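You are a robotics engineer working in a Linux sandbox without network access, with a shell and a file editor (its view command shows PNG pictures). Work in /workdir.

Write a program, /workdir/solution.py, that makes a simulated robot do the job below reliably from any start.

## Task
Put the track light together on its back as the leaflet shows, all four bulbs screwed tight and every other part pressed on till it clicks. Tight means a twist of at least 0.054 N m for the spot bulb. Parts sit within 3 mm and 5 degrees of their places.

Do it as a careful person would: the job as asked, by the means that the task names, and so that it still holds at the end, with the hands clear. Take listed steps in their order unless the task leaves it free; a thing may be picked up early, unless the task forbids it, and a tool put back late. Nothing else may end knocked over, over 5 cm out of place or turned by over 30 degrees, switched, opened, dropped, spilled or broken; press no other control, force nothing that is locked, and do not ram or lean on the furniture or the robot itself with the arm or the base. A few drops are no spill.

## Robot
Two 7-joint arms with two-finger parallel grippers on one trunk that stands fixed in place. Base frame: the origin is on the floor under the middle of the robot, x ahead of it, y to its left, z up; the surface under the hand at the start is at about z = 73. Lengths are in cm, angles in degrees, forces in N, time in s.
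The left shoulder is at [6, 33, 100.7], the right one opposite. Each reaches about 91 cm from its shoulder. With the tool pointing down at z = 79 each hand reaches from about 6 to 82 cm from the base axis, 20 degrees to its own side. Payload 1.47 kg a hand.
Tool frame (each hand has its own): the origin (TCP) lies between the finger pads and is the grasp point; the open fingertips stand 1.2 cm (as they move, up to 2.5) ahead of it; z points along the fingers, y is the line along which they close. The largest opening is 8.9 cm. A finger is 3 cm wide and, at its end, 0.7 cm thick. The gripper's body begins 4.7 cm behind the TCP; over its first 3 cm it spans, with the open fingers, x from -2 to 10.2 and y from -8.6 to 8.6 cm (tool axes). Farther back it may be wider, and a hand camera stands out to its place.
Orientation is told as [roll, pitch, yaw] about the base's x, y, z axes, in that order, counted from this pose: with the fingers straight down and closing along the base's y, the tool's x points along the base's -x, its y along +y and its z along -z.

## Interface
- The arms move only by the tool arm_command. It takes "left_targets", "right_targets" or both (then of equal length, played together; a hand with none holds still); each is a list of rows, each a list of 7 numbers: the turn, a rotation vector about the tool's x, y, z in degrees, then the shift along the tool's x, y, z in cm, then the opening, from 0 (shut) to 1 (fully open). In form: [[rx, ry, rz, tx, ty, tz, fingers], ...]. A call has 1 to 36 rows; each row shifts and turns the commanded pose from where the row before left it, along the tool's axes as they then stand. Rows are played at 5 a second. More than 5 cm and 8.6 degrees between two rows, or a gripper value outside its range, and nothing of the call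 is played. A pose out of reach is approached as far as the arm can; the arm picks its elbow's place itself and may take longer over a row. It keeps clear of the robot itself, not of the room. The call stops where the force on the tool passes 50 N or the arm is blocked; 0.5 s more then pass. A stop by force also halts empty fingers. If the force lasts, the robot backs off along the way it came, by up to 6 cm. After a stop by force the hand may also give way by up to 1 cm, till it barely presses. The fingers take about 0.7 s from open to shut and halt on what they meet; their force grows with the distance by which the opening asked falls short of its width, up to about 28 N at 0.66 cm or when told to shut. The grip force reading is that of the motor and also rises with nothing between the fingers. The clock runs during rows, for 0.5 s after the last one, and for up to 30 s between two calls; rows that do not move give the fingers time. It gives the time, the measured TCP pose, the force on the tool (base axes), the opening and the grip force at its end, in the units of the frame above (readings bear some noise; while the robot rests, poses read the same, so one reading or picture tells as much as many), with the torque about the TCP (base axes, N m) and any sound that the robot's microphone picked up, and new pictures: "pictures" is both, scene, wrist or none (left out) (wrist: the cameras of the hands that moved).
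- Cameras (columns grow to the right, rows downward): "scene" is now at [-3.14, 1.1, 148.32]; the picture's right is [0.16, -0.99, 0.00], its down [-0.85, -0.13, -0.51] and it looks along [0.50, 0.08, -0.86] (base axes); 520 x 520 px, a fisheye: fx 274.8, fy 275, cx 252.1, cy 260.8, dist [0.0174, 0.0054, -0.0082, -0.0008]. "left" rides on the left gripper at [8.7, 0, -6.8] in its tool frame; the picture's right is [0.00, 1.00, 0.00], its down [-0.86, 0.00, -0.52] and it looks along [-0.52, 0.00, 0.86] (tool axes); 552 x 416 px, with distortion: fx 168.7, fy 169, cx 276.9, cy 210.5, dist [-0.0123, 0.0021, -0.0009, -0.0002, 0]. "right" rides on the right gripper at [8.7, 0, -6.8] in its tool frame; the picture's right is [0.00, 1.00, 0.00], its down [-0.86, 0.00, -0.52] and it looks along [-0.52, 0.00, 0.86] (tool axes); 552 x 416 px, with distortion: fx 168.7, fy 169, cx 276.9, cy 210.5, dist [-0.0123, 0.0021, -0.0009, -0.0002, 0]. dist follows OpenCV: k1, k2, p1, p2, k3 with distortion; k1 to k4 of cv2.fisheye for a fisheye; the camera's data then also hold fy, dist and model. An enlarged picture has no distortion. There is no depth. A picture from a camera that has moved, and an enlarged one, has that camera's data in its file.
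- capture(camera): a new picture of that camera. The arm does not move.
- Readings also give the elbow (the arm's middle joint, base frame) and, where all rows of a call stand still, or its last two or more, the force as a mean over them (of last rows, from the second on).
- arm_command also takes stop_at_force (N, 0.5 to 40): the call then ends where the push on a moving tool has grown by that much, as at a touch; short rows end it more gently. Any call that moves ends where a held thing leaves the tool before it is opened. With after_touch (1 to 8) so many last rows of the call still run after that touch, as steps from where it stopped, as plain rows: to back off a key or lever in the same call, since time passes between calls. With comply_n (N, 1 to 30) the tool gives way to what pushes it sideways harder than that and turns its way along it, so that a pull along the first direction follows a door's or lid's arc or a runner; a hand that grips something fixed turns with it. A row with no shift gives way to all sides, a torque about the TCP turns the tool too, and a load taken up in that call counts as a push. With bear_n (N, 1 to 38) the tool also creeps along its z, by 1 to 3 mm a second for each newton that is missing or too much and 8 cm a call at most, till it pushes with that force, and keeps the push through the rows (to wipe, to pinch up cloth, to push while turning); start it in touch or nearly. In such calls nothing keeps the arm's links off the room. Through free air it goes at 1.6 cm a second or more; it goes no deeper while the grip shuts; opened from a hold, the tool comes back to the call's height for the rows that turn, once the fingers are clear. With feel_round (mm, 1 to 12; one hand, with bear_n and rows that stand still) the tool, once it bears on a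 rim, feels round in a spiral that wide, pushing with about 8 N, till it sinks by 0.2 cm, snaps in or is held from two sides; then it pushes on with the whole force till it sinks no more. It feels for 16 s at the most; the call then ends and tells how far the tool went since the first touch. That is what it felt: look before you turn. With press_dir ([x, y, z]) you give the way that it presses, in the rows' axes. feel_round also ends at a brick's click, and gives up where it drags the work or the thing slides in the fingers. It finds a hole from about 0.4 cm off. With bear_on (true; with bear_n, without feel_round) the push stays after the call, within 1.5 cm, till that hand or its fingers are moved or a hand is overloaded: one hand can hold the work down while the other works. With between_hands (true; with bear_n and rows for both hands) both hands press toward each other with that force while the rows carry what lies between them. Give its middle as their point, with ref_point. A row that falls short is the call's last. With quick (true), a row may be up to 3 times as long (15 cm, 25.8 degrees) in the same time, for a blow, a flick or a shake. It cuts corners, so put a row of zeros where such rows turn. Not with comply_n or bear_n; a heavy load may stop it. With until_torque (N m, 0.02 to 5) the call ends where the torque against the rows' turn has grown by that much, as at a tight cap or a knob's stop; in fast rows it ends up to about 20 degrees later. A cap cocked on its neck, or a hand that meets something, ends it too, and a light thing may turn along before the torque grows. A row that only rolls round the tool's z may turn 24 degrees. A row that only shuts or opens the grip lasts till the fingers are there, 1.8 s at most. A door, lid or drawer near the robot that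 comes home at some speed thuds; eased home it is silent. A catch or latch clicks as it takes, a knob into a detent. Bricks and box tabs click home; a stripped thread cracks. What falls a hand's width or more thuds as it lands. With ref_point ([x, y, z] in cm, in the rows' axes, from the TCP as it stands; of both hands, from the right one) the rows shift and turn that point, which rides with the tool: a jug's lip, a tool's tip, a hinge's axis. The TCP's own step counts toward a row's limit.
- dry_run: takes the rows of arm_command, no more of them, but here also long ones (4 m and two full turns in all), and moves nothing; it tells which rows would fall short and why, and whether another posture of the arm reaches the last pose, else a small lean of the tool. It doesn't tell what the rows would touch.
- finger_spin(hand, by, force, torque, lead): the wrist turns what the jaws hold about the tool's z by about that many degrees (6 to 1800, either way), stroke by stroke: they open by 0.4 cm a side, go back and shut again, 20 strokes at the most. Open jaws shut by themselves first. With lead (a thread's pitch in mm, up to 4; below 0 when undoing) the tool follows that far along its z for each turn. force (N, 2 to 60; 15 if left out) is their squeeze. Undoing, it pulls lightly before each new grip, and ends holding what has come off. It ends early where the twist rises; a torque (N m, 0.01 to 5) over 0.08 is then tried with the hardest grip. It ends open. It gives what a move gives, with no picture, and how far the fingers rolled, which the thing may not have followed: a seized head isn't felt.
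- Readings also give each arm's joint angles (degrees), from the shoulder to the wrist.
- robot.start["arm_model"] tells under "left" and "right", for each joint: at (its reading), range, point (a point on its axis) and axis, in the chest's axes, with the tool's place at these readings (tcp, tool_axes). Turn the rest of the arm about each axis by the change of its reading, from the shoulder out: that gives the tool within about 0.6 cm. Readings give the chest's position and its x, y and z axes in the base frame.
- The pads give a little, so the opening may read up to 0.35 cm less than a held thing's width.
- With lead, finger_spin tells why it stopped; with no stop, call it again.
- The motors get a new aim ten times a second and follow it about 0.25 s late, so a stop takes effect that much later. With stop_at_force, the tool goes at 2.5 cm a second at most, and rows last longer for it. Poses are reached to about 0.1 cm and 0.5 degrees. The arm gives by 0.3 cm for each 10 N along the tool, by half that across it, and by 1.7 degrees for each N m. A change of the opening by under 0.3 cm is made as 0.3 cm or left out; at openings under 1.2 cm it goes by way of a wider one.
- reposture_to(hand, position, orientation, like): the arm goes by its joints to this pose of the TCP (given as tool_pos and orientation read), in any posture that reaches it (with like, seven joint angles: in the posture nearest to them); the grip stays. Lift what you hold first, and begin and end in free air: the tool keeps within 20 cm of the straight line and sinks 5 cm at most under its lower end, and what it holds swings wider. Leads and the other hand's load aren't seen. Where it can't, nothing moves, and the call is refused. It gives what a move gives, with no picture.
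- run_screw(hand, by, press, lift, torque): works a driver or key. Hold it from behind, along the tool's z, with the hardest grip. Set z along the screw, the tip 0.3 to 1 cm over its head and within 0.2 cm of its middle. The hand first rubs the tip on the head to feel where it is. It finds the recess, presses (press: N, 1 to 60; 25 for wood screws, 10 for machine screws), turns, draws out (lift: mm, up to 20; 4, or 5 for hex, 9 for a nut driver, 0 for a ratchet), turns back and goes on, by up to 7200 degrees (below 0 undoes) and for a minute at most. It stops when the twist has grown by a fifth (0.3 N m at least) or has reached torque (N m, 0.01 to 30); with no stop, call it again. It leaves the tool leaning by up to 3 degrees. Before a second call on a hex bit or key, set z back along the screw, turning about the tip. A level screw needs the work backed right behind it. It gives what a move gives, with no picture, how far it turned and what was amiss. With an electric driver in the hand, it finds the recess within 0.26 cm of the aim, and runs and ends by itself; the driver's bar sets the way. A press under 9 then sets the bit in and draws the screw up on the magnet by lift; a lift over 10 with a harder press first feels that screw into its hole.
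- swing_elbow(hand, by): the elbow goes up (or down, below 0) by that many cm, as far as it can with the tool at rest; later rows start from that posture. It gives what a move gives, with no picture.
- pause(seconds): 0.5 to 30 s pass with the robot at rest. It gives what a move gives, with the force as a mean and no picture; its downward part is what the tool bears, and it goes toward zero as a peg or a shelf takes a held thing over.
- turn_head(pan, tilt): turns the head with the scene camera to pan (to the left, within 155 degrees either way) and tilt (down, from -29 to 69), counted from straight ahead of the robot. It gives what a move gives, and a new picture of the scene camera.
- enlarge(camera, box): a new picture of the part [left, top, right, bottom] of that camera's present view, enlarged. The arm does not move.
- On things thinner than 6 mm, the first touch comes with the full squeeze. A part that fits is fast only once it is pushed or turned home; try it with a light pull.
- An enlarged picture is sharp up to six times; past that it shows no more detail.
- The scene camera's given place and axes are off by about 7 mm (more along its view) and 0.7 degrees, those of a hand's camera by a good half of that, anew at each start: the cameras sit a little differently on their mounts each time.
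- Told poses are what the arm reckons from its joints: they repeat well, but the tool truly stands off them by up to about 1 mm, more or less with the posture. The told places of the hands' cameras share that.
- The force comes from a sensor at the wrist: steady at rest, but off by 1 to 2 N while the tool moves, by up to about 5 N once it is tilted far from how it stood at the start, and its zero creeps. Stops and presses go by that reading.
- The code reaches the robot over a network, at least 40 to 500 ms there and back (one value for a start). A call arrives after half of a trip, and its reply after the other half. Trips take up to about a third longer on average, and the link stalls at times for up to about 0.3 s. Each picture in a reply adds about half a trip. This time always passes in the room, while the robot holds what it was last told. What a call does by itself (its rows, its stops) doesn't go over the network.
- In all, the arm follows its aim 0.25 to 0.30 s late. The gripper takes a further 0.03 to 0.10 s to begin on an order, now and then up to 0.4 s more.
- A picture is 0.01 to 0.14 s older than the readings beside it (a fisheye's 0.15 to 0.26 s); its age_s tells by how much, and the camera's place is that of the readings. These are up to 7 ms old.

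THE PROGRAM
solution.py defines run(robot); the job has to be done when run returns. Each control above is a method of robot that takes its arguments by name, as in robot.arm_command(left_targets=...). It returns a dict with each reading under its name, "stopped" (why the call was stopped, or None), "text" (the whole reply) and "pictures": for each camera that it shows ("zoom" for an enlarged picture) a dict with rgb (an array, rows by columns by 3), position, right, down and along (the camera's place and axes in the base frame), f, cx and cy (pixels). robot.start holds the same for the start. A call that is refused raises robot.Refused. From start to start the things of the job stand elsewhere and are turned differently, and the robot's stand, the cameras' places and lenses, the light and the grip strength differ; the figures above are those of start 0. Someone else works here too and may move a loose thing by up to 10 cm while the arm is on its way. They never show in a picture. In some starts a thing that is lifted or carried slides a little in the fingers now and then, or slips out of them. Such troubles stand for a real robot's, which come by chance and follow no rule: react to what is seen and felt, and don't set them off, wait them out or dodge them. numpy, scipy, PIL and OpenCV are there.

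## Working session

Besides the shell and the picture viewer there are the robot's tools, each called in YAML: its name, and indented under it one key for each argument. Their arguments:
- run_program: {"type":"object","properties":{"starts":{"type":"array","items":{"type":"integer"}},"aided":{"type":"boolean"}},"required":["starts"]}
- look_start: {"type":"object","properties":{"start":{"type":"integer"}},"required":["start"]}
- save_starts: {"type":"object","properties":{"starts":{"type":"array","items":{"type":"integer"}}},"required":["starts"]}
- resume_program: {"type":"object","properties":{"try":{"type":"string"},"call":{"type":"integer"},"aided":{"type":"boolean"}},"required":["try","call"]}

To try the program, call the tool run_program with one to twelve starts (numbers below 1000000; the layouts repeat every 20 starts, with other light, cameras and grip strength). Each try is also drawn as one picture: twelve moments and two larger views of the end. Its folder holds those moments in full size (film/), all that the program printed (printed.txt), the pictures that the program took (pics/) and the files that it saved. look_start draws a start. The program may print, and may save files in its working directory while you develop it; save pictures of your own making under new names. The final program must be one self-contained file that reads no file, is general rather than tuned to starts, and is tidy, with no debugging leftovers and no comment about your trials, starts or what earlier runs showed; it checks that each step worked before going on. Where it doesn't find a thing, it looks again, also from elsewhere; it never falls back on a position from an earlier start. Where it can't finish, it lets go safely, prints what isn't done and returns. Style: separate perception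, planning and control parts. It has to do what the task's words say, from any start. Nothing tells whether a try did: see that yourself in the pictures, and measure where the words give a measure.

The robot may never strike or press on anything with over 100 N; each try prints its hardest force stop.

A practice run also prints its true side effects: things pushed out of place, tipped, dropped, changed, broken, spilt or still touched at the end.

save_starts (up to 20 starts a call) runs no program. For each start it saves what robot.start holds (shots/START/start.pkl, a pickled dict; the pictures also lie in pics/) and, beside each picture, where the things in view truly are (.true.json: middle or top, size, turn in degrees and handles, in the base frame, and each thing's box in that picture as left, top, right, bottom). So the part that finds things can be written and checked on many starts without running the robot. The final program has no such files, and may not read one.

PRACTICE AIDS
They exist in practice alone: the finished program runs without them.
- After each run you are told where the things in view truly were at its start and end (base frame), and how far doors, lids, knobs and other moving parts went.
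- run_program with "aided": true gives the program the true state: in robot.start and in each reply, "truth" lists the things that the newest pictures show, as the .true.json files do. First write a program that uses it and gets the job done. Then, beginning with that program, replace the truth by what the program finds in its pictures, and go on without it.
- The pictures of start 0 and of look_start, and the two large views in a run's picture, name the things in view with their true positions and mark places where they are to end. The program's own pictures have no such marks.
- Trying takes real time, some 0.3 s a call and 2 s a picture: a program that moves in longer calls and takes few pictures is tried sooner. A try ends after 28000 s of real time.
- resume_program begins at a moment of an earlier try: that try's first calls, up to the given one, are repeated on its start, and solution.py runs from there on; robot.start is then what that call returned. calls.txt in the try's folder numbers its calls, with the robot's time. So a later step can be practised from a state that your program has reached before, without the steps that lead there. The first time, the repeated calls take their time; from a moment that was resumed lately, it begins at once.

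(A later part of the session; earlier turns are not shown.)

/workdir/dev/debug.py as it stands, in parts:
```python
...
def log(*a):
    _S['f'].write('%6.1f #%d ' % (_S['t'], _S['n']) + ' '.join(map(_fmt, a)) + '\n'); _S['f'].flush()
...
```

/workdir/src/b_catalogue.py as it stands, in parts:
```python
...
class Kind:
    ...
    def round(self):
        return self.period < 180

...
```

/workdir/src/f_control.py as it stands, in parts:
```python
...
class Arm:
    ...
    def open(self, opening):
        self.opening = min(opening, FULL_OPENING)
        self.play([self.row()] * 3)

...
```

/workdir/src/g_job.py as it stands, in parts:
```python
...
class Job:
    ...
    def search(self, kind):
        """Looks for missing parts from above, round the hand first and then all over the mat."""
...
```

```bash
cd /workdir && cat src/e_planning.py src/f_control.py
```

```text
# ==================================================================================================
# Planning
# ==================================================================================================

DOWN = np.diag([-1.0, 1.0, -1.0, 1.0])      # the tool's axes with the fingers straight down
FULL_OPENING = 8.89
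PALM = 4.7                                  # from the TCP back to the gripper's body
PLAY = 1.6                                  # by how much the open fingers are wider than a part
MEETING = np.array([46.0, 0.0, 103.0])      # where one hand passes a part to the other
HEAD, FOOT = 1, -1                          # the two ends of a part


def tips_ahead(opening):
    """How far the fingertips stand ahead of the TCP; they swing out as the fingers shut."""
    return np.sqrt(5.5 ** 2 - (3.55 - (FULL_OPENING - opening) / 2) ** 2) - 3.0


def gripper_shape(opening):
    tips = tips_ahead(opening)
    return Shape([Block(4.2, 12, -9, -PALM, spacing=9)]
                 + [Block(3, 1.4, -PALM, tips, y=side * (opening / 2 + 0.72), spacing=9)
                    for side in (-1, 1)])


def pointing_down(x, y, z, yaw):
    return upright(x, y, z, yaw) @ DOWN


def at_height(pose, z):
    return shift(z=z - pose[2, 3]) @ pose


def reach_left(side, point):
    """By how many cm the arm on that side (1 left, -1 right) could reach past a point below it."""
    flange = point + 24.7 * UP - [6, 33 * side, 100.7]
    return 64.8 - np.hypot(flange[2], np.linalg.norm(flange[:2]) - 7.6)


@dataclass(eq=False)
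class Part:
    kind: Kind
    pose: np.ndarray
    place: float = None         # where along the track it is fast, once it is

    @property
    def standing(self):
        return tilt_of(self.pose) < 6

    @property
    def middle(self):
        return carry(self.pose, self.kind.middle)

    @property
    def points(self):
        return carry(self.pose, self.kind.shape.edges[:, :3])

    @property
    def top(self):
        return self.points[:, 2].max()

    @property
    def bottom(self):
        return self.points[:, 2].min()

    def distance(self, points):
        """How far the points lie outside of its footprint."""
        local = carry(turn(z=-yaw_of(self.pose)), points - self.middle)[..., :2]
        if self.kind.round or not self.standing:
            radius = self.kind.radius if self.standing else 0.55 * max(self.kind.size)
            return np.linalg.norm(local, axis=-1) - radius
        out = np.abs(local) - np.array(self.kind.size[:2]) / 2
        return np.linalg.norm(np.maximum(out, 0), axis=-1) + np.minimum(out.max(axis=-1), 0)


@dataclass
class Scene:
    """What is known of the work."""
    mat: float                  # the height of what the work lies on
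    track: Part = None
    parts: list = field(default_factory=list)
    laid_out: list = field(default_factory=list)    # all things as first seen, stands and all

    def things(self, but=None):
        return [thing for thing in [self.track] + self.parts if thing not in (None, but)]

    def loose(self, kind):
        return [part for part in self.parts if part.kind is kind and part.place is None]

    def fitted(self, kind, place):
        if kind is TRACK:
            return self.track
        return next((p for p in self.parts if p.kind is kind and p.place == place), None)

    def open_places(self, kind):
        return [place for place in kind.places if not self.fitted(kind, place)]

    def missing(self, kind):
        return len(kind.places) - sum(part.kind is kind for part in self.parts)

    def extent(self, border):
        """The lowest and highest (x, y) of the things as they were laid out, widened."""
        middles = np.array([thing.middle[:2] for thing in self.laid_out])
        return middles.min(axis=0) - border, middles.max(axis=0) + border

    def taken(self, part):
        """Whether something else is known to be where the part seems to."""
        room = min(part.kind.size[:2]) / 2 - 0.5
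        return any(thing.distance(part.middle) < room and thing.top > part.middle[2] - 0.5
                   for thing in self.things(part))

    def blockers(self, point, but=None):
        return [(thing.kind.shape, thing.pose) for thing in self.parts
                if thing is not but and thing.distance(point) < 8]

    def move_track(self, pose):
        """Takes the track to lie at the pose, with all that is fast on it."""
        old = self.track.pose
        turned = wrap(yaw_of(pose) - yaw_of(old), 180)
        change = upright(*pose[:3, 3], yaw_of(old) + turned) @ inverse(old)
        for thing in [self.track] + [part for part in self.parts if part.place is not None]:
            thing.pose = change @ thing.pose

    def home(self, kind, place):
        """The pose of a part that is home at the place, going by the part that takes it."""
        base = self.fitted(GOES_ON[kind], place)
        x, y, z = carry(base.pose, [place if base is self.track else 0, 0, 0])
        return upright(x, y, z + kind.rise - base.kind.rise, yaw_of(self.track.pose))

    def travel_height(self, start, end, below, but=None):
        """The TCP's height for going from start to end, with fingers or load `below` under it."""
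        line = np.linspace(start[:3, 3], end[:3, 3], 40)
        height = self.mat + 4.5 + below
        for thing in self.things(but):
            may_be_shifted = thing.place is None and thing is not self.track
            distance = thing.distance(line).min() - 10 * may_be_shifted
            if distance < 6:
                height = max(height, thing.top + 1.5 + below)
            elif distance < 13:
                height = max(height, thing.top + 1.5 - PALM)
        return height


# Grips

@dataclass
class Grip:
    tool: np.ndarray
    width: float        # of what comes between the pads
    opening: float      # with which the fingers get there


def working_yaws(side, yaw):
    """The tool yaws that close the same way and suit the wrist; camera toward the middle first."""
    off = wrap(side * yaw - 90, 180)
    return [side * (90 + extra) for extra in (off, off + 180) if -65 <= extra <= 150]


def room_for(scene, part, grip):
    """How far the open gripper stays from all other things."""
    outside, tips = grip.opening / 2 + 0.9, tips_ahead(grip.opening)
    fingers = [(x, side * (outside + flare), tips - up)
               for x, side in product((-1.5, 0, 1.5), (-1, 1))
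               for up, flare in ((0, -0.8), (0, 0), (2, 0.6), (4, 1.8))]
    body = list(product((-2, 2), (-7, -3, 3, 7), [-PALM])) + list(product((6, 10), (-3, 3), [-PALM]))
    points = carry(grip.tool, fingers + body)
    return min(np.maximum(thing.distance(points), points[:, 2] - thing.top).min()
               for thing in scene.things(part) if thing.distance(part.middle) < 14)


def roomiest(scene, part, choices):
    """Of pairs of a tool pose and a width, the first grip with room enough, or else the best."""
    best, most = None, -np.inf
    for play, (tool, width) in product((PLAY, 1.1, 0.7), choices):
        grip = Grip(tool, width, min(width + play, FULL_OPENING))
        room = room_for(scene, part, grip)
        if room > most:
            best, most = grip, room
        if most > 0.3:
            break
    return best


def plan_grip(scene, side, part):
    """The grip with which a standing part is taken to be put on."""
    kind, (x, y, z), width = part.kind, part.pose[:3, 3], part.kind.size[1]
    along = yaw_of(scene.track.pose if kind.round else part.pose)
    turns = (0, -20, 20, -40, 40, -60, 60, 90) if kind.round else (0,)
    return roomiest(scene, part, [(pointing_down(x, y, z + kind.tips + tips_ahead(width), yaw), width)
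                                  for extra in turns
                                  for yaw in working_yaws(side, along + side * extra)])


def end_limit(kind, end):
    """The height on a part that fingers at that end keep to, so that two hands can hold it."""
    return kind.foot[2] if end == FOOT else max(kind.tips, kind.foot[2] + 0.4)


def end_width(kind, end, across):
    """The width of a part's end in that direction of its frame."""
    return (kind.foot if end == FOOT else kind.size)[int(abs(across[1]) > abs(across[0]))]


def upper_end(part):
    return HEAD if tilt_of(part.pose) < 105 else FOOT


def plan_pick(scene, side, part):
    """A grip from above on the upper end of a part that lies in any way."""
    kind, end, axes = part.kind, upper_end(part), part.pose[:3, :3]
    outward = end * axes[:, 2]
    lean = np.degrees(np.arccos(np.clip(outward[2], -1, 1)))
    if not kind.round:
        level = min(np.abs(axes[2, :2])) + 0.15
        closings = [axis for axis in axes.T[1::-1] if abs(axis[2]) < level]
    elif lean > 12:
        closings = [np.cross(UP, outward)]
    else:
        closings = [turn(z=yaw)[:3, 0] for yaw in range(0, 180, 30)]
    choices = []
    for across in closings:
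        aside = unit(np.cross(across, UP))
        aside *= np.sign(aside @ outward) or 1
        # The fingers' inner corner goes as deep as gives the pads the most to hold.
        deeper = np.cos(np.radians(lean)) * aside - np.sin(np.radians(lean)) * UP
        corner = (carry(part.pose, end_limit(kind, end) * UP)
                  + np.interp(lean, (0, 50, 90), (-1.5, 0.4, 0.8)) * deeper)
        x, y, z = corner + 1.5 * aside
        width = end_width(kind, end, across @ axes)
        z = max(z, part.bottom + 0.35) + tips_ahead(width)
        choices += [(pointing_down(x, y, z, yaw), width)
                    for yaw in working_yaws(side, np.degrees(np.arctan2(-across[0], across[1])))]
    return roomiest(scene, part, choices)


def squeezed(part, tool):
    """The part's pose in the tool's frame once the pads have centred and squared it."""
    held = inverse(tool) @ part.pose
    across = unit(held[1, :3] * [1, 1, 0])
    across = held[:3, :3] @ (across if part.kind.round else unit(np.round(across)))
    x, _, z = middle = carry(held, part.kind.middle)
    return shift(x, 0, z) @ turn(*np.degrees(np.cross(across, [0, 1, 0]))) @ shift(*-middle) @ held


def plan_setting(side, kind, held, home):
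    """The tool pose that brings a held part to its home, with the wrist in a good position."""
    turned = yaw_of(DOWN @ held)        # of the part against the tool
    yaw = working_yaws(side, yaw_of(home) - (0 if kind.round else turned))[0]
    return upright(*home[:3, 3], yaw + turned) @ inverse(held)


# Passing a part from hand to hand

def plan_offer(side, kind, held, end):
    """The tool pose that holds out that end of a part, level and toward the other arm."""
    tools = []
    for sign in 1, -1:
        tools.append(shift(*MEETING))
        tools[-1][:3, :3] = Rotation.align_vectors(
            [(0, -side, 0), (sign, 0, 0)], [end * held[:3, 2], (0, 1, 0)])[0].as_matrix()
    tool = min(tools, key=lambda tool: tool[2, 2] + 0.2 * tool[2, 0])
    return tool @ shift(*-carry(held, kind.foot[2] * UP))


def plan_taking_over(part, giver, end):
    """The grip on that end of a part that is held out; the camera points away from the giver."""
    kind, axes = part.kind, part.pose[:3, :3]
    across = unit(giver[:3, 1] @ axes * [1, 1, 0])
    if not kind.round:
        across = np.round(across) if end == FOOT else np.array([0, 1, 0])
    width = end_width(kind, end, across)
    yaw = np.degrees(np.arctan2(-across[0], across[1]))
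    z = end_limit(kind, end) + end * tips_ahead(width)
    tools = [part.pose @ upright(0, 0, z, yaw + extra) @ (DOWN if end == HEAD else np.eye(4))
             for extra in (0, 180)]
    tool = max(tools, key=lambda tool: tool[0, 0] - tool[2, 0])
    return Grip(tool, width, min(width + PLAY, FULL_OPENING))


def plan_free_spot(scene, side, part, held):
    """A pose on the mat that both arms reach, with room to stand the part and take it again."""
    kind, (low, high) = part.kind, scene.extent(0)
    spots = np.array([(x, y, scene.mat) for x, y in product(*map(np.arange, low, high))])
    spots = spots[[min(reach_left(s, spot + 10 * UP) for s in (1, -1)) > 2 for spot in spots]]
    clutter = np.vstack([thing.points for thing in scene.things(part) + scene.laid_out])
    clear = KDTree(clutter[:, :2]).query(spots[:, :2])[0] - kind.radius
    width = end_width(kind, HEAD, held[1, :3])
    options = []
    for index, extra in product(np.argsort(-clear)[:40], (0, 90)):
        pose = upright(*spots[index], yaw_of(scene.track.pose) + extra)
        there = Part(kind, pose)
        grips = [Grip(plan_setting(side, kind, held, pose), width, width + PLAY),
                 plan_grip(scene, side, there)]
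        options.append((min(clear[index], *(room_for(scene, there, g) for g in grips)), pose))
    return max(options, key=lambda option: option[0])[1]


# What to do next, and where to look

def plan_next(scene, kind, last_side):
    """The (side, part, place) to do next: outer places first, short ways, few changes of arm."""
    options = []
    for side, part in product((1, -1), scene.loose(kind)):
        if not part.standing or room_for(scene, part, plan_grip(scene, side, part)) < -0.1:
            continue
        for place in scene.open_places(kind):
            home = scene.home(kind, place)
            spare = min(reach_left(side, pose[:3, 3] + (kind.tips + 6) * UP)
                        for pose in (part.pose, home))
            way = gap(part.pose, home)
            cost = (way - 2 * abs(place) - 0.5 * side * home[1, 3] - min(spare, 8)
                    + 60 * (side != last_side) + 100 * (side * home[1, 3] < -6)
                    - 300 * (way < 1))          # one that sits there already comes first
            if spare > 0:
                options.append((cost, side, part, place))
    return min(options, key=lambda option: option[0])[1:] if options else None


def parking_pose(side):
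    return pointing_down(43, 30 * side, 105, 90 * side)


def survey_poses(side, attempt):
    """Tool poses that see one arm's half of the work; each attempt looks from elsewhere."""
    x, z = ((57, 102), (50, 104), (62, 100))[attempt]
    return [pointing_down(x, y * side, z, 90 * side) for y in (18 - 3 * attempt, 36 - 2 * attempt)]


def stereo_poses(side, point, height):
    """Two tool poses, side by side and within reach, whose camera looks down on the point."""
    point = point + [0, 4 * side, height]
    while reach_left(side, point + [5, 0, 0]) < 0.5 and point[0] > 40:
        point = point + [-1, 0.3 * side, 0]
    return [pointing_down(*point + [x, 0, 0], 90 * side) for x in (-5, 5)]


def search_spots(scene, near):
    """The middles of squares to look through: round a point first, then all over the work."""
    low, high = scene.extent(-2)
    xs, ys = (np.linspace(a, b, int((b - a) / (3 * TILE)) + 2) for a, b in zip(low, high))
    spots = sorted(product(xs, ys), key=lambda spot: np.linalg.norm(spot - near[:2]))
    return [np.array([x, y, scene.mat]) for x, y in [near[:2]] + spots]


def calibration_offsets(side):
    """Tool poses, counted from a point, that see it from far and near, turned about each axis."""
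    return [pointing_down(0, 0, 0, side * (90 + yaw)) @ turn(roll, pitch) @ inverse(shift(*seen_at))
            for yaw, roll, pitch, seen_at in ((0, 0, 0, (3, 0, 19)), (0, 0, 0, (7, 0, 8)),
                                              (0, 20, 0, (2, 0, 10)), (70, 0, 0, (2, 0, 8)),
                                              (0, -20, 0, (2, 0, 10)), (-50, 0, 0, (2, 0, 8)),
                                              (0, 0, 20, (2, 0, 10)), (0, 0, -20, (2, 0, 10)))]


# ==================================================================================================
# Control
# ==================================================================================================

class Trouble(Exception):
    """A step didn't work out; the part is looked for anew and tried again."""


class TrackLost(Trouble):
    """The track, or a part on it, isn't where it was."""


class Arm:
    """One arm with its gripper and camera.  `aim` is where its tool rests when nothing pushes it."""
    POSTURE = [11, -5, 0, 110, 0, 75, -79]      # elbow up and in the shoulder's plane
    MOST_ROWS = 36

    def __init__(self, robot, name):
        self.robot, self.name = robot, name
        self.side = 1 if name == "left" else -1
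        self.reply = robot.start
        self.aim = self.pose
        self.opening = FULL_OPENING     # as asked; 0 while a part is held
        self.clicked = False
        self.lens = robot.start["pictures"][name]
        self.camera_places = []         # the camera's told place in the tool's frame, view by view
        self.mount = np.eye(4)

    # Readings

    def read(self, what):
        return np.array(self.reply[f"{self.name}_{what}"], float)

    @property
    def pose(self):
        pose = shift(*self.read("tool_pos"))
        pose[:3, :3] = Rotation.from_euler("xyz", self.read("orientation"), degrees=True).as_matrix()
        return pose @ DOWN

    @property
    def width(self):
        return float(self.read("gripper_width"))

    @property
    def camera_in_tool(self):
        return np.mean(self.camera_places, axis=0)

    def ask(self, control, **arguments):
        """Runs one of the robot's controls, and listens for a click."""
        try:
            reply = control(**arguments)
        except self.robot.Refused as refusal:
            raise Trouble(f"the robot refused: {refusal}") from refusal
        self.clicked |= any(line.startswith("heard") and ("snap" in line or "click" in line)
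                            for line in reply["text"].splitlines())
        return reply

    def call(self, control, **arguments):
        """Runs a control that moves the arm, and tells why it was stopped."""
        self.reply = self.ask(control, **arguments)
        self.aim = self.pose
        return self.reply["stopped"] or ""

    def view(self, box, blockers=()):
        reply = self.ask(self.robot.enlarge, camera=self.name, box=[int(v) for v in box])
        view = View(reply["pictures"]["zoom"], self.mount, blockers)
        self.camera_places.append(inverse(self.pose) @ view.told)
        view.blockers.append((gripper_shape(self.width), self.tool_in(view)))
        return view

    def view_of(self, points, margin, blockers=()):
        """An enlarged view that holds the points, with a margin in cm round them."""
        around = np.asarray(points)[:, None] + margin * np.vstack([np.eye(3), -np.eye(3)])
        pixels = project(self.lens, self.pose @ self.camera_in_tool @ self.mount, around.reshape(-1, 3))
        whole = np.array(self.lens["rgb"].shape[1::-1]) - 1.0
        size = whole * np.clip((np.ptp(pixels, axis=0) / whole).max(), 1 / 6, 1)
        corner = np.clip((pixels.min(axis=0) + pixels.max(axis=0) - size) / 2, 0, whole - size)
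        return self.view(np.r_[corner, corner + size], blockers)

    def tool_in(self, view):
        """The tool's pose when the view was taken."""
        return view.told @ inverse(self.camera_in_tool)

    # Rows

    def row(self, rotation=(0, 0, 0), step=(0, 0, 0), opening=None):
        share = np.clip((self.opening if opening is None else opening) / FULL_OPENING, 0, 1)
        return np.r_[rotation, step, share].tolist()

    def rows_between(self, start, goal, step):
        """Rows along the straight line, half as long at both ends."""
        rotation = rotation_vector(inverse(start) @ goal)
        way = goal[:3, 3] - start[:3, 3]
        count = np.ceil(max(np.linalg.norm(way) / step, np.linalg.norm(rotation) / 8.4, 1e-3))
        shares = np.ones(1) if count == 1 else np.r_[0.5, np.ones(int(count) - 1), 0.5] / count
        rows = []
        for share in shares:
            rows.append(self.row(share * rotation, share * way @ start[:3, :3]))
            start = start @ turn(*share * rotation)
        return rows

    def play(self, rows, **options):
        """Plays the rows, and tells why they were stopped."""
        for first in range(0, len(rows), self.MOST_ROWS):
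            stopped = self.call(self.robot.arm_command, **options,
                                **{f"{self.name}_targets": rows[first:first + self.MOST_ROWS]})
            if "left the tool" in stopped and self.opening == 0:
                raise Trouble("it slipped out of the fingers")
            if stopped:
                return stopped
        return ""

    # Free moves

    def move(self, *goals, step=4.5, rest=2, guarded=False):
        """Goes through the poses in straight lines, and comes to rest at the last."""
        rows, start = [], self.aim
        for goal in goals:
            if goal is goals[-1] or not np.allclose(start, goal, atol=0.05):
                rows += [self.row()] * bool(rows) + self.rows_between(start, goal, step)
                start = goal
        stopped = self.play(rows + [self.row()] * rest, **{"stop_at_force": 10} if guarded else {})
        if "left the tool" in stopped:      # the open fingers have only come off something
            self.move(goals[-1], step=step, rest=rest, guarded=guarded)
        elif stopped:
            raise Trouble(stopped)

    def settle_onto(self, goal):
        """Comes down onto the goal in three guarded moves that take out the level error."""
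        self.move(shift(z=1.0) @ goal, step=2.0, guarded=True)
        for over, gain in (0.5, 0.9), (0.0, 0.5):
            error = goal[:3, 3] + over * UP - self.aim[:3, 3]
            self.move(shift(*error * [gain, gain, 1]) @ self.aim, guarded=True)
        if gap(self.pose, goal) > 0.4:
            raise Trouble("the arm doesn't get there")

    def reposture(self, goal):
        angles = Rotation.from_matrix((goal @ DOWN)[:3, :3]).as_euler("xyz", degrees=True)
        self.call(self.robot.reposture_to, hand=self.name, position=goal[:3, 3].tolist(),
                  orientation=angles.tolist(), like=self.POSTURE)

    # Fingers

    def open(self, opening):
        self.opening = min(opening, FULL_OPENING)
        self.play([self.row()] * 3)

    def shut_on(self, width):
        """Shuts slowly, so that the part is centred before it is squeezed."""
        rows = [self.row(opening=min(width + extra, self.opening))
                for extra in np.arange(1.0, -0.8, -0.35)]
        self.play(rows + [self.row(opening=0)] * 2)
        self.opening = 0

    # Moves in touch

    @property
    def down(self):
        """Straight down, in the tool's axes."""
        return -self.aim[2, :3]

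    def lower(self, distance, force, step):
        """Goes straight down till something resists, and tells whether something did."""
        count = max(1, int(np.ceil(distance / step)))
        rows = [self.row(step=self.down * distance / count)] * count
        return bool(self.play(rows + [self.row()], stop_at_force=force))

    def rub(self, radius, force):
        """Circles twice under a light push, so that the load slides off a bevel into its hole."""
        steps = np.arange(13)
        radii = radius * np.clip(np.minimum(steps / 3, (12 - steps) / 2), 0, 1)
        path = radii[:, None] * np.c_[np.cos(steps * np.pi / 3), np.sin(steps * np.pi / 3), 0 * steps]
        rows = [self.row(step=step @ self.aim[:3, :3]) for step in np.diff(path, axis=0)]
        self.play([self.row()] * 2 + rows + [self.row()], bear_n=force, press_dir=self.down.tolist())

    def bear(self, force, rows):
        """Pushes straight down with that force, and gives way sideways."""
        self.play([self.row()] * rows, bear_n=force, comply_n=3, press_dir=self.down.tolist())

    def spin(self, degrees, torque, lead):
        """Turns what stands between the fingers, stroke by stroke, till the twist rises."""
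        self.call(self.robot.finger_spin, hand=self.name, by=degrees, force=15, torque=torque,
                  lead=np.copysign(lead, degrees))
        self.opening = self.width

    def twist_after(self, rows, **options):
        """Plays the rows, and gives the torque against a clockwise turn of the tool."""
        self.play(rows, **options)
        return -self.read("wrist_torque") @ self.pose[:3, 2]

    def tighten(self, width, torque):
        """Grips and turns on in short steps, up to about the torque; gives the twist reached.

        A light push keeps the part underneath from swivelling along too early.
        """
        zero = np.mean([self.twist_after([self.row()]) for _ in range(4)])
        self.shut_on(width)
        self.play([self.row()] * 3, bear_n=6)
        twists = []
        while len(twists) < 3 or (len(twists) < 10 and np.mean(twists[-3:]) < torque):
            rows = [self.row((0, 0, 2))] * 2 + [self.row()]
            twists.append(self.twist_after(rows, bear_n=6) - zero)
        return np.mean(twists[-3:])
```

```bash
cd /workdir && cat src/g_job.py dev/debug.py dev/build.sh dev/lib.py dev/show.py
```

```text
# ==================================================================================================
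# The job
# ==================================================================================================

TABLE = 73.0                        # the table's height, roughly
WORK_AREA = (57, 0), (32, 56)       # middle and half size of what the two arms reach
SURVEY_BOX = (96, 0, 456, 270)      # the part of a hand camera's view that is clear of the gripper
TIGHT = 0.054                       # N m
THREAD_LEAD = 3.4                   # mm
MOST_TROUBLES = 6                   # in a row, before the job is given up


class Job:
    def __init__(self, robot):
        self.arms = {1: Arm(robot, "left"), -1: Arm(robot, "right")}
        self.arm = self.arms[-1]        # the arm at work; the other one is parked
        self.scene = Scene(mat=TABLE)
        self.load = None                # the part in the fingers
        self.held = None                # its pose in the tool's frame
        self.origin = None              # where it was taken from

    # Getting about

    def below(self):
        """How far the fingers or their load reach under the TCP."""
        return tips_ahead(2) if self.load is None else self.held[2, 3]

    def travel(self, goal, stay_up=False):
        """Goes up, over everything on the way, and down to the goal."""
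        arm = self.arm
        z = self.scene.travel_height(arm.aim, goal, self.below(), self.load)
        arm.move(at_height(arm.aim, max(z, arm.aim[2, 3])), at_height(goal, max(z, goal[2, 3])),
                 step=4.5 if self.load is None else 3.5)
        if not stay_up and z > goal[2, 3]:
            arm.move(goal, step=2.0, guarded=True)

    def park(self):
        arm = self.arm
        self.travel(parking_pose(arm.side))
        if abs(arm.read("joint angles")[2]) > 15:
            arm.reposture(parking_pose(arm.side))

    def use(self, side):
        if self.arm.side != side:
            self.park()
            self.arm = self.arms[side]

    # Finding things

    def survey(self):
        """Calibrates both cameras, and finds the track and the parts."""
        for side in -1, 1:
            self.arms[side].reposture(parking_pose(side))
        self.scene.mat = float(np.mean([self.calibrate(side) for side in (-1, 1)]))
        pose, views = self.find_track()
        self.scene.track = Part(TRACK, pose)
        self.add_parts(views, *WORK_AREA)

    def overview(self, side, attempt):
        self.use(side)
        views = []
        for pose in survey_poses(side, attempt):
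            self.travel(pose)
            views.append(self.arm.view(SURVEY_BOX))
        return views

    def calibrate(self, side):
        """Finds how an arm's camera sits, from a bulb on its side; gives the mat's height."""
        for attempt in range(3):
            bulb = best_of(find_in_depth(BULB, view, TABLE + up, (52, 22 * side), (18, 20))
                           for view, up in product(self.overview(side, attempt), (-0.5, 2, 4.5)))
            face = self.sight(carry(bulb.pose, BULB.face * UP)) if bulb.match > FAR_MATCH else None
            if face is not None:
                return face[2] - BULB.face
            self.arm.mount = np.eye(4)
        raise Trouble(f"the {self.arm.name} camera finds no bulb to be calibrated on")

    def sight(self, face):
        """Looks at a bulb's face from all round, and gives its place if the views agree."""
        arm, sightings = self.arm, []
        for offset in calibration_offsets(arm.side):
            arm.move(shift(*face) @ offset)
            view = arm.view_of([face], 4.5)
            fit = find_in_depth(BULB, view, face[2] - BULB.face, face, (2.5, 2.5))
            sighting = view.told, carry(inverse(view.pose) @ fit.pose, BULB.face * UP)
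            mount, place, miss = solve_mount(sightings + [sighting])
            if fit.match > NEAR_MATCH and miss < 0.07:
                arm.mount, face = mount, place
                sightings.append(sighting)
            elif not sightings:
                break
        arm.move(pointing_down(*face + 18 * UP, 90 * arm.side), rest=0)
        return face if len(sightings) >= 6 else None

    def find_track(self):
        """Gives the track's pose, and the views of the whole work that show it."""
        for attempt in range(3):
            first = self.arm.side
            views = self.overview(first, attempt) + self.overview(-first, attempt)
            fit = find_upright(TRACK, views, self.scene.mat, *WORK_AREA)[0]
            if fit.match > FAR_MATCH:
                return fit.pose, views
        raise Trouble("the track isn't found")

    def add_parts(self, views, middle, half):
        """Adds to the scene the missing parts that the views show, the plainest ones last."""
        scene = self.scene
        for kind in HOLDER, SHADE, BULB, COVER, ADAPTER, CONNECTOR, STOP:
            if scene.missing(kind):
                for fit in find_upright(kind, views, scene.mat, middle, half, len(kind.places) + 3):
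                    part = Part(kind, fit.pose)
                    if fit.match > FAR_MATCH and scene.missing(kind) and not scene.taken(part):
                        scene.parts.append(part)

    def search(self, kind):
        """Looks for missing parts from above, round the hand first and then all over the mat."""
        near = self.arm.aim[:2, 3]
        spots = [near] + sorted(([57, y] for y in (-30, -10, 10, 30)),
                                key=lambda spot: abs(spot[1] - near[1]))
        for x, y in spots:
            self.use(self.arm.side if self.arm.side * y > -8 else -self.arm.side)
            side = self.arm.side
            self.travel(pointing_down(min(x, 62), y + 4 * side, self.scene.mat + 24, 90 * side))
            self.add_parts([self.arm.view(SURVEY_BOX)], (x, y), (18, 18))
            if not self.scene.missing(kind):
                return

    # Looking closely

    def look_at(self, part, margin):
        return self.arm.view_of(part.corners, margin, self.scene.blockers(part.pose[:3, 3], part))

    def measure_standing(self, part):
        """Sees anew where a part stands that is about to be taken."""
        view = self.look_at(part, 1.0)
        fit = find_upright(part.kind, [view], part.pose[2, 3], part.pose[:2, 3], (2, 2))[0]
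        if FAR_MATCH < fit.match < GOOD_MATCH:
            fit = best_of([fit, refine_standing(part.kind, fit.pose, view)])
        if fit.match < NEAR_MATCH:
            self.scene.parts.remove(part)
            raise Trouble("it isn't where it was")
        part.pose = fit.pose

    def measure_load(self):
        """Sees anew how the part sits between the fingers."""
        arm, part = self.arm, self.load
        part.pose = self.load_pose()
        view = arm.view_of(part.corners, 0.3)
        tool = arm.tool_in(view)
        fit = refine_held(part.kind, tool @ self.held, view)
        if not confirms(fit, tool @ self.held):
            raise Trouble("it doesn't sit right in the fingers")
        self.held, part.pose = inverse(tool) @ fit.pose, fit.pose

    def measure_base(self, kind, place):
        """Sees anew where the part stands that takes this one."""
        base = self.scene.fitted(GOES_ON[kind], place)
        pivot = np.array([place if base.kind is TRACK else 0, 0, base.kind.face])
        point = carry(base.pose, pivot)
        view = self.arm.view_of([point], 4.2, self.scene.blockers(point, base))
        fit = refine_standing(base.kind, base.pose, view, pivot)
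        if not confirms(fit, base.pose):
            raise TrackLost(f"the {base.kind.name} isn't seen where it should be")
        base.pose = fit.pose

    def inspect(self, part, home):
        """Looks how a part sits that was put on, and tells whether it may be home."""
        guess = upright(*home[:3, 3], yaw_of(part.pose))
        view = self.look_at(part, 0.5)
        if part.kind is BULB:
            guess = find_upright(BULB, [view], home[2, 3], home[:2, 3], (1, 1), z_slack=0.5)[0].pose
        fit = refine_standing(part.kind, guess, view, tilt=1.0, z_slack=0.5)
        if fit.match < NEAR_MATCH:
            return True
        part.pose = fit.pose
        return abs(fit.pose[2, 3] - home[2, 3]) < 0.35

    # Taking a part

    def take(self, part):
        arm, width = self.arm, part.kind.size[1]
        for _ in range(3):
            grip, arm.opening = plan_grip(self.scene, arm.side, part)
            above = at_height(grip, part.top + 1.2 + tips_ahead(arm.opening))
            if gap(arm.aim, above) > 1:
                self.travel(above)
            else:
                arm.move(above)
            known = part.pose
            self.measure_standing(part)
            if gap(known, part.pose) > 0.7:
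                continue
            if self.straddle(part):
                arm.shut_on(width)
                if abs(arm.width - width) < 0.35:
                    self.load, self.held, self.origin = part, centred(part, arm.pose), part.pose
                    return
                arm.open(width + PLAY)
            arm.move(at_height(arm.aim, above[2, 3]), step=2.5)
        self.scene.parts.remove(part)
        raise Trouble("it can't be gripped")

    def straddle(self, part):
        """Lowers the open fingers round the part, and tells whether it stands between them."""
        arm = self.arm
        grip, arm.opening = plan_grip(self.scene, arm.side, part)
        arm.move(at_height(grip, arm.aim[2, 3]), rest=0)
        if arm.lower(arm.aim[2, 3] - grip[2, 3], 10, 0.5):
            return False
        fit = refine_standing(part.kind, part.pose, self.look_at(part, 0.3))
        if not confirms(fit, part.pose) or gap(fit.pose, arm.pose) > 0.45:
            return False
        part.pose = fit.pose
        return True

    # Putting a part on

    def load_pose(self):
        return self.arm.pose @ self.held

    def height_over(self, home):
        return self.load_pose()[2, 3] - home[2, 3]

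    def line_up(self, place):
        """Carries the load to just over where it enters; gives its home."""
        arm, kind, scene = self.arm, self.load.kind, self.scene
        tool = plan_setting(arm.side, kind, self.held, scene.home(kind, place))
        self.travel(shift(z=kind.entry + 3) @ tool @ shift(x=-3.5), stay_up=True)
        self.measure_load()
        self.measure_base(kind, place)
        home = scene.home(kind, place)
        tool = plan_setting(arm.side, kind, self.held, home)
        arm.move(at_height(tool, arm.aim[2, 3]), step=2.5, rest=0)
        arm.settle_onto(shift(z=kind.entry + 0.3) @ tool)
        return home

    def insert(self, home):
        """Lowers the load into the part that takes it, and tells whether it went in."""
        arm, kind = self.arm, self.load.kind
        if kind.entry < 3 or not arm.lower(self.height_over(home) - 1.5, 6, 0.45):
            arm.lower(self.height_over(home) + 0.3, 5, 0.22)
        for radius in 0.22, 0.32, 0.42:
            if self.height_over(home) > kind.catch:
                arm.rub(radius, 4)
        if self.height_over(home) < kind.catch + 0.25:
            arm.bear(kind.push, 10 if kind.push > 10 else 5)
        if self.height_over(home) < kind.catch or arm.clicked:
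            return True
        arm.bear(2, 8)      # lifting from a hard push would drag the track along
        return False

    def let_go(self):
        """Opens the fingers, and lifts them clear of the part."""
        arm, part = self.arm, self.load
        part.pose, self.load = self.load_pose(), None
        arm.open(part.kind.size[1] + PLAY)
        self.rise_over(part)

    def rise_over(self, part):
        arm = self.arm
        z = part.top + 2 + tips_ahead(arm.opening)
        arm.move(pointing_down(*arm.aim[:2, 3], z, yaw_of(arm.aim)), step=2.5)

    def press_with_tips(self, part, force):
        arm, kind = self.arm, part.kind
        arm.opening = kind.press_span
        z = part.pose[2, 3] + kind.face + tips_ahead(kind.press_span) + 0.6
        tool = pointing_down(*part.pose[:2, 3], z, yaw_of(arm.aim))
        arm.move(at_height(tool, max(arm.aim[2, 3], z + 1.0)), rest=1)
        arm.settle_onto(tool)
        arm.lower(1.5, 6, 0.25)
        arm.bear(force, 10)
        arm.move(shift(z=2.5) @ tool, step=1.0, rest=0)
        arm.opening = kind.size[1] + PLAY
        self.rise_over(part)

    def press_home(self, home):
        """Lets go of a part that is in, presses it till it clicks, and tells whether it did."""
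        part = self.load
        self.let_go()
        for force in 26, 30, 34:
            if self.inspect(part, home) and self.arm.clicked:
                return True
            self.press_with_tips(part, force)
        return self.inspect(part, home) and self.arm.clicked

    def screw_home(self, home):
        """Screws in a bulb that stands in its holder, and tells whether it is down and tight."""
        arm, part, width = self.arm, self.load, BULB.size[1]
        if tilt_of(self.held @ DOWN) > 2.5 or np.linalg.norm(self.held[:2, 3]) > 0.25:
            self.let_go()
            self.take(part)
        arm.spin(1080, 1.1 * TIGHT, THREAD_LEAD)
        twist = arm.tighten(width, 1.5 * TIGHT)
        self.let_go()
        if self.inspect(part, home) and twist > 1.1 * TIGHT:
            return True
        self.take(part)
        arm.spin(-900, 1.1 * TIGHT, THREAD_LEAD)
        arm.shut_on(width)
        return False

    def install(self, part, place):
        fasten = self.screw_home if part.kind is BULB else self.press_home
        for _ in range(3):
            if self.load is None:
                self.take(part)
            self.arm.clicked = False
            home = self.line_up(place)
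            if self.insert(home) and fasten(home):
                part.place = place
                return
        raise Trouble("it doesn't go on")

    # Troubles

    def recover(self):
        """Frees the hand: what it still holds is stood where it was taken from."""
        arm, part = self.arm, self.load
        if part is None:
            return
        if arm.width > 0.5:
            unsure = 0 if abs(arm.width - part.kind.size[1]) < 0.35 else part.kind.size[2] - part.kind.tips
            self.held = shift(z=unsure) @ self.held
            try:
                self.travel(shift(z=1.5) @ self.origin @ inverse(self.held))
                arm.lower(2 + unsure, 4, 0.3)
            except Trouble as trouble:
                print(f"{part.kind.name}: {trouble}")
        self.scene.parts.remove(part)
        self.load = None
        arm.open(part.kind.size[1] + PLAY)
        arm.move(at_height(arm.aim, max(arm.aim[2, 3], self.scene.mat + 14)), step=2.5)

    def assemble(self, kind):
        """Puts on all parts of one kind."""
        scene, troubles = self.scene, 0
        while scene.open_places(kind):
            try:
                if scene.missing(kind):
                    self.search(kind)
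                choice = plan_next(scene, kind, self.arm.side)
                if choice is None:
                    raise Trouble("none is found within reach")
                side, part, place = choice
                self.use(side)
                self.install(part, place)
                troubles = 0
            except Trouble as trouble:
                print(f"{kind.name}: {trouble}")
                troubles += 1
                self.recover()
                if troubles == MOST_TROUBLES:
                    raise
                if isinstance(trouble, TrackLost):
                    scene.move_track(self.find_track()[0])


def run(robot):
    job = Job(robot)
    try:
        job.survey()
        for kind in LEAFLET_ORDER:
            job.assemble(kind)
    except Trouble as trouble:
        print(f"Given up: {trouble}")
    try:
        job.park()
    except Trouble as trouble:
        print(f"The hand isn't parked: {trouble}")
    undone = [f"{len(places)} x {kind.name}" for kind in LEAFLET_ORDER
              if (places := job.scene.open_places(kind))]
    print("Not done: " + ", ".join(undone) if undone else "The track light is put together.")


# ---- dev only ----
import time as _time, traceback as _tb, pickle as _pk
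_S = dict(t=0, n=0, f=None, rec=[], last=None, ev=[])
def _fmt(v):
    if isinstance(v, Fit): return _fmt(v.pose) + ' m=%.2f' % v.match
    if isinstance(v, np.ndarray) and v.shape == (4, 4):
        r = rotation_vector(v @ DOWN if v[2, 2] < -0.5 else v)
        w = v @ DOWN if v[2, 2] < -0.5 else v
        return '<%.2f %.2f %.2f y%.1f t%.1f,%.1f>' % (*v[:3, 3], yaw_of(v), *np.degrees(np.arcsin(np.clip(w[:2, 2], -1, 1))))
    if isinstance(v, np.ndarray): return '[' + ' '.join('%.2f' % x for x in v.ravel()) + ']'
    if isinstance(v, (float, np.floating)): return '%.2f' % v
    return str(v).replace('\n', ' | ')
def log(*a):
    _S['f'].write('%6.1f #%d ' % (_S['t'], _S['n']) + ' '.join(map(_fmt, a)) + '\n'); _S['f'].flush()
class _Proxy:
    def __init__(s, r): s.r = r; s.start = r.start; s.Refused = r.Refused
    def __getattr__(s, name):
        def call(**k):
            rep = getattr(s.r, name)(**k); _S['n'] += 1; _S['t'] = rep.get('t', _S['t'])
            for p in rep.get('pictures', {}).values(): p['n'] = _S['n']
            if name not in ('enlarge', 'capture', 'dry_run'):
                h = k.get('hand') or ('left' if 'left_targets' in k else 'right')
                extra = [l for l in rep['text'].split('\n') if not (l.startswith(('left_', 'right_', 't:', 'chest', 'head', 'stops so')) or 'joints allow' in l)]
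                opts = {a: b for a, b in k.items() if 'targets' not in a and a not in ('hand', 'like', 'position', 'orientation')}
                log('   .', h[0], name[:4], len(k.get(h + '_targets', [])), opts or '', rep[h + '_tool_pos'], rep[h + '_orientation'], 'F', rep[h + '_force'], 'T', rep[h + '_wrist_torque'], 'w', rep[h + '_gripper_width'], 'q', [int(x) for x in rep[h + '_joint angles']], *extra)
                for l in extra:
                    if ('left the tool' in l and k.get(h+'_targets',[[1]])[0][-1]==0) or 'blocked' in l or ('heard' in l and 'snap' not in l): _S['ev'].append('%.0f:%s' % (_S['t'], l[-60:] if 'heard' in l else l[14:55]))
            return rep
        return call
def _wrap(name):
    f = globals()[name]
    def g(kind, a, b, *r, **k):
        out = f(kind, a, b, *r, **k)
        vs = a if isinstance(a, list) else [b]
        _S['rec'].append(dict(fn=name, kind=kind.name, guess=None if isinstance(a, list) else a, args=(b,) + r if isinstance(a, list) else r, kw=k, views=[(v.picture.get('n'), inverse(v.told) @ v.pose, [p for s, p in v.blockers]) for v in vs], out=[(o.pose, o.match) for o in (out if isinstance(out, list) else [out])]))
        return out
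    globals()[name] = g
for _n in ('find_upright', 'refine_standing', 'refine_held'): _wrap(_n)
_fmt0 = _fmt
def _fmt(v):
    if isinstance(v, Part): return v.kind.name + _fmt0(v.pose)
    if isinstance(v, Kind): return v.name
    if isinstance(v, View): return 'view'
    if isinstance(v, (list, tuple)): return '(' + ' '.join(map(_fmt, v)) + ')'
    return _fmt0(v)
def _trace(cls, name, enter=False, extra=None):
    f = getattr(cls, name)
    def g(s, *a, **k):
        if enter: log(enter, name, *a)
        out = f(s, *a, **k)
        if not enter: log('<', name, *a, '->', out, *(extra(s, *a) if extra else ()))
        return out
    setattr(cls, name, g)
def _tracef(name, extra=None):
    f = globals()[name]
    def g(*a, **k):
        out = f(*a, **k); log('  ', name, a[0], '->', out, *(extra(out, *a) if extra else ())); return out
    globals()[name] = g
_tracef('find_upright')
for _n in ('refine_standing', 'refine_held'): _tracef(_n, lambda o, k, g, *r: ('chg', o.pose[:3, 3] - g[:3, 3]))
_trace(Job, 'install', '====='); _trace(Job, 'search', '>>>'); _trace(Job, 'recover', '>>>')
_trace(Job, 'sight', extra=lambda s, *a: (s.arm.mount[:3, 3], rotation_vector(s.arm.mount)))
_trace(Job, 'insert', extra=lambda s, h: (s.load_pose()[:3, 3] - h[:3, 3], s.arm.clicked))
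_trace(Job, 'inspect', extra=lambda s, p, h: (p.pose[:3, 3] - h[:3, 3],))
for _n in ('press_home', 'screw_home', 'straddle'): _trace(Job, _n)
_trace(Job, 'survey', extra=lambda s: (s.scene.mat, s.scene.track, len(s.scene.parts)))
_trace(Arm, 'tighten')
_run = run
def run(robot):
    import builtins
    _S.update(t=0, n=0, f=open('log.txt', 'w'), rec=[], ev=[]); c = _time.process_time()
    def pr(*a): log('PRINT', *a); builtins.print('%.0f' % _S['t'], *a)
    globals()['print'] = pr
    try: _run(_Proxy(robot))
    except Exception: pr(_tb.format_exc()[-900:])
    _pk.dump(_S['rec'], open('rec.pkl', 'wb'))
    builtins.print('cpu %.0f' % (_time.process_time() - c), _S['ev'])
#!/bin/bash
# dev build: sources + debug layer (+ optional extra file)
cd /workdir; cat src/[a-z]_*.py dev/debug.py $1 > solution.py; python3 -c "import ast;ast.parse(open('solution.py').read())"
import pickle,glob,sys,time
for f in sorted(glob.glob('/workdir/src/[a-e]_*.py')): exec(compile(open(f).read(),f,'exec'))
np.set_printoptions(precision=3,suppress=True,linewidth=170)
MOUNTS=pickle.load(open('/workdir/dev/mounts15.pkl','rb'))
def mnt(d): return shift(*d[:3])@turn(*d[3:])
def V15(s,name):
    p=pickle.load(open(f'/workdir/runs/015_start{s}/{name}.pkl','rb')); return View(p,mnt(MOUNTS[s,name[0]]))
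def overlay(view,shape,pose,scale=1.0,im=None,col=None):
    if im is None: im=cv2.resize(view.picture['rgb'][:,:,::-1],None,fx=scale,fy=scale,interpolation=cv2.INTER_CUBIC).copy()
    P,T,W=view.outline(shape,pose)
    for (u,v),w in zip(view.project(carry(pose,P)),W):
        cv2.circle(im,(int(((u+.5)*scale-.5)*16),int(((v+.5)*scale-.5)*16)),14,col or ((0,255,0) if w>0.9 else (255,0,255)),-1,cv2.LINE_AA,4)
    return im
def crop(view,im,shape,pose,scale,size=400):
    P,T,W=view.outline(shape,pose); uv=view.project(carry(pose,P))*scale
    a=np.maximum(uv.min(0)-15,0).astype(int); b=(uv.max(0)+15).astype(int); c=im[a[1]:b[1],a[0]:b[0]]
    k=size/max(c.shape[:2]); return cv2.resize(c,None,fx=k,fy=k,interpolation=cv2.INTER_AREA)
def tile(ims,cols,out):
    H=max(i.shape[0] for i in ims);W=max(i.shape[1] for i in ims); rows=(len(ims)+cols-1)//cols
    o=np.zeros((rows*H,cols*W,3),np.uint8)
    for k,i in enumerate(ims): o[k//cols*H:k//cols*H+i.shape[0],k%cols*W:k%cols*W+i.shape[1]]=i
    cv2.imwrite(out,o)
def desc(p): return np.r_[p[:3,3],yaw_of(p),tilt_of(p)]
import json
KINDS={k.name:k for k in (TRACK,)+LEAFLET_ORDER}
def loadpic(run,n):
    calls=[int(l.split()[0]) for l in open(f'/workdir/runs/{run}/calls.txt') if 'enlarge' in l]
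    f=sorted(glob.glob(f'/workdir/runs/{run}/pics/*_zoom.json'),key=lambda f:int(f.split('/')[-1].split('_')[0]))[calls.index(n)]; p=json.load(open(f))
    p={k:(np.array(v) if isinstance(v,list) else v) for k,v in p.items()}; p['rgb']=cv2.imread(f[:-5]+'.png')[:,:,::-1].copy(); return p
def recs(run): return pickle.load(open(f'/workdir/runs/{run}/rec.pkl','rb'))
def recview(run,r,i=0,w=None):
    n,m,bl=r['views'][i]; k=KINDS[r['kind']]
    v=View(loadpic(run,n),m); v.tool=bl[-1]
    v.blockers=[(gripper_shape(w or (k.size[1]+(0 if r['fn']=='refine_held' else 1.6) if k is not TRACK else 3.3)),bl[-1])]
    return v
def showrecs(items,cols=3,out='/tmp/m.png',size=500):
    ims=[]
    for run,n in items:
        r=max((r for r in recs(run) if r['views'][0][0]==n),key=lambda r:r['out'][0][1]); v=recview(run,r); k=KINDS[r['kind']]
        im=overlay(v,k.shape,r['out'][0][0],1.5); im=cv2.resize(im,(size,size*im.shape[0]//im.shape[1]),interpolation=cv2.INTER_AREA)
        cv2.putText(im,f'{run[-8:]} #{n} {r["fn"]} {r["out"][0][1]:.2f}',(5,15),0,0.5,(0,255,255),1); ims.append(im)
    tile(ims,cols,out)
exec(open('/workdir/dev/lib.py').read())
items=[];run=None
for a in sys.argv[1:]:
    if a.isdigit(): items.append((run,int(a)))
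    else: run=a
showrecs(items,3 if len(items)!=4 else 2,size=540 if len(items)!=4 else 700)
```

```bash
cd /workdir && python3 - <<'E'
import re,glob
import numpy as np
# close-view find_upright matches & survey gaps from run 022
ms={}
for f in sorted(glob.glob('runs/022_start*/log.txt')):
    cur=None
    for l in open(f):
        m=re.search(r'===== install ([a-z ]+)<([-\d.]+) ([-\d.]+) ([-\d.]+) y([-\d.]+)',l)
        if m: cur=(m[1],float(m[2]),float(m[3]),float(m[5])); continue
        m=re.search(r'find_upright ([a-z ]+) -> \(<([-\d.]+) ([-\d.]+) ([-\d.]+) y([-\d.]+).*?m=([-\d.]+)',l)
        if m and cur:
            ms.setdefault(cur[0],[]).append((float(m[6]),np.hypot(float(m[2])-cur[1],float(m[3])-cur[2]))); cur=None
for k,v in ms.items():
    v=np.array(v); print(k,len(v),'match',np.percentile(v[:,0],[0,5,25,50,100]).round(2),'gap',np.percentile(v[:,1],[50,90,97,100]).round(2))
E
cat /tmp/t6.py
```

```text
end stop 32 match [0.25 0.29 0.42 0.85 0.89] gap [0.15 1.83 2.56 2.89]
power connector 11 match [0.68 0.72 0.76 0.78 0.84] gap [0.13 0.14 0.16 0.17]
cover 11 match [0.71 0.73 0.78 0.79 0.82] gap [0.12 0.15 2.2  3.07]
adapter 44 match [0.52 0.81 0.83 0.85 0.89] gap [0.06 0.1  0.12 0.14]
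holder 45 match [0.79 0.8  0.82 0.83 0.89] gap [0.08 0.15 0.17 0.21]
bulb 44 match [0.66 0.68 0.7  0.71 0.78] gap [0.08 0.14 0.15 0.18]
shade 44 match [0.67 0.72 0.76 0.78 0.84] gap [0.09 0.13 0.16 0.19]
exec(open('/workdir/dev/lib.py').read())
run='022_start40'
R=recs(run)
def V(n):
    r=[r for r in R if r['views'][0][0]==n][0]; return recview(run,r)
for ns,pt,tiles in (((82,87),(70.8,39.2,74.7),3),((85,90),(70.5,43,74.7),1)):
    vs=[V(n) for n in ns]; t=time.time()
    fits=find_anyhow(STOP,vs,np.array(pt),tiles); print('%.1fs'%(time.time()-t))
    for f in fits[:8]: print(carry(f.pose,STOP.middle),f.pose[:3,2],f.pose[:3,1],'%.2f'%f.match)
```

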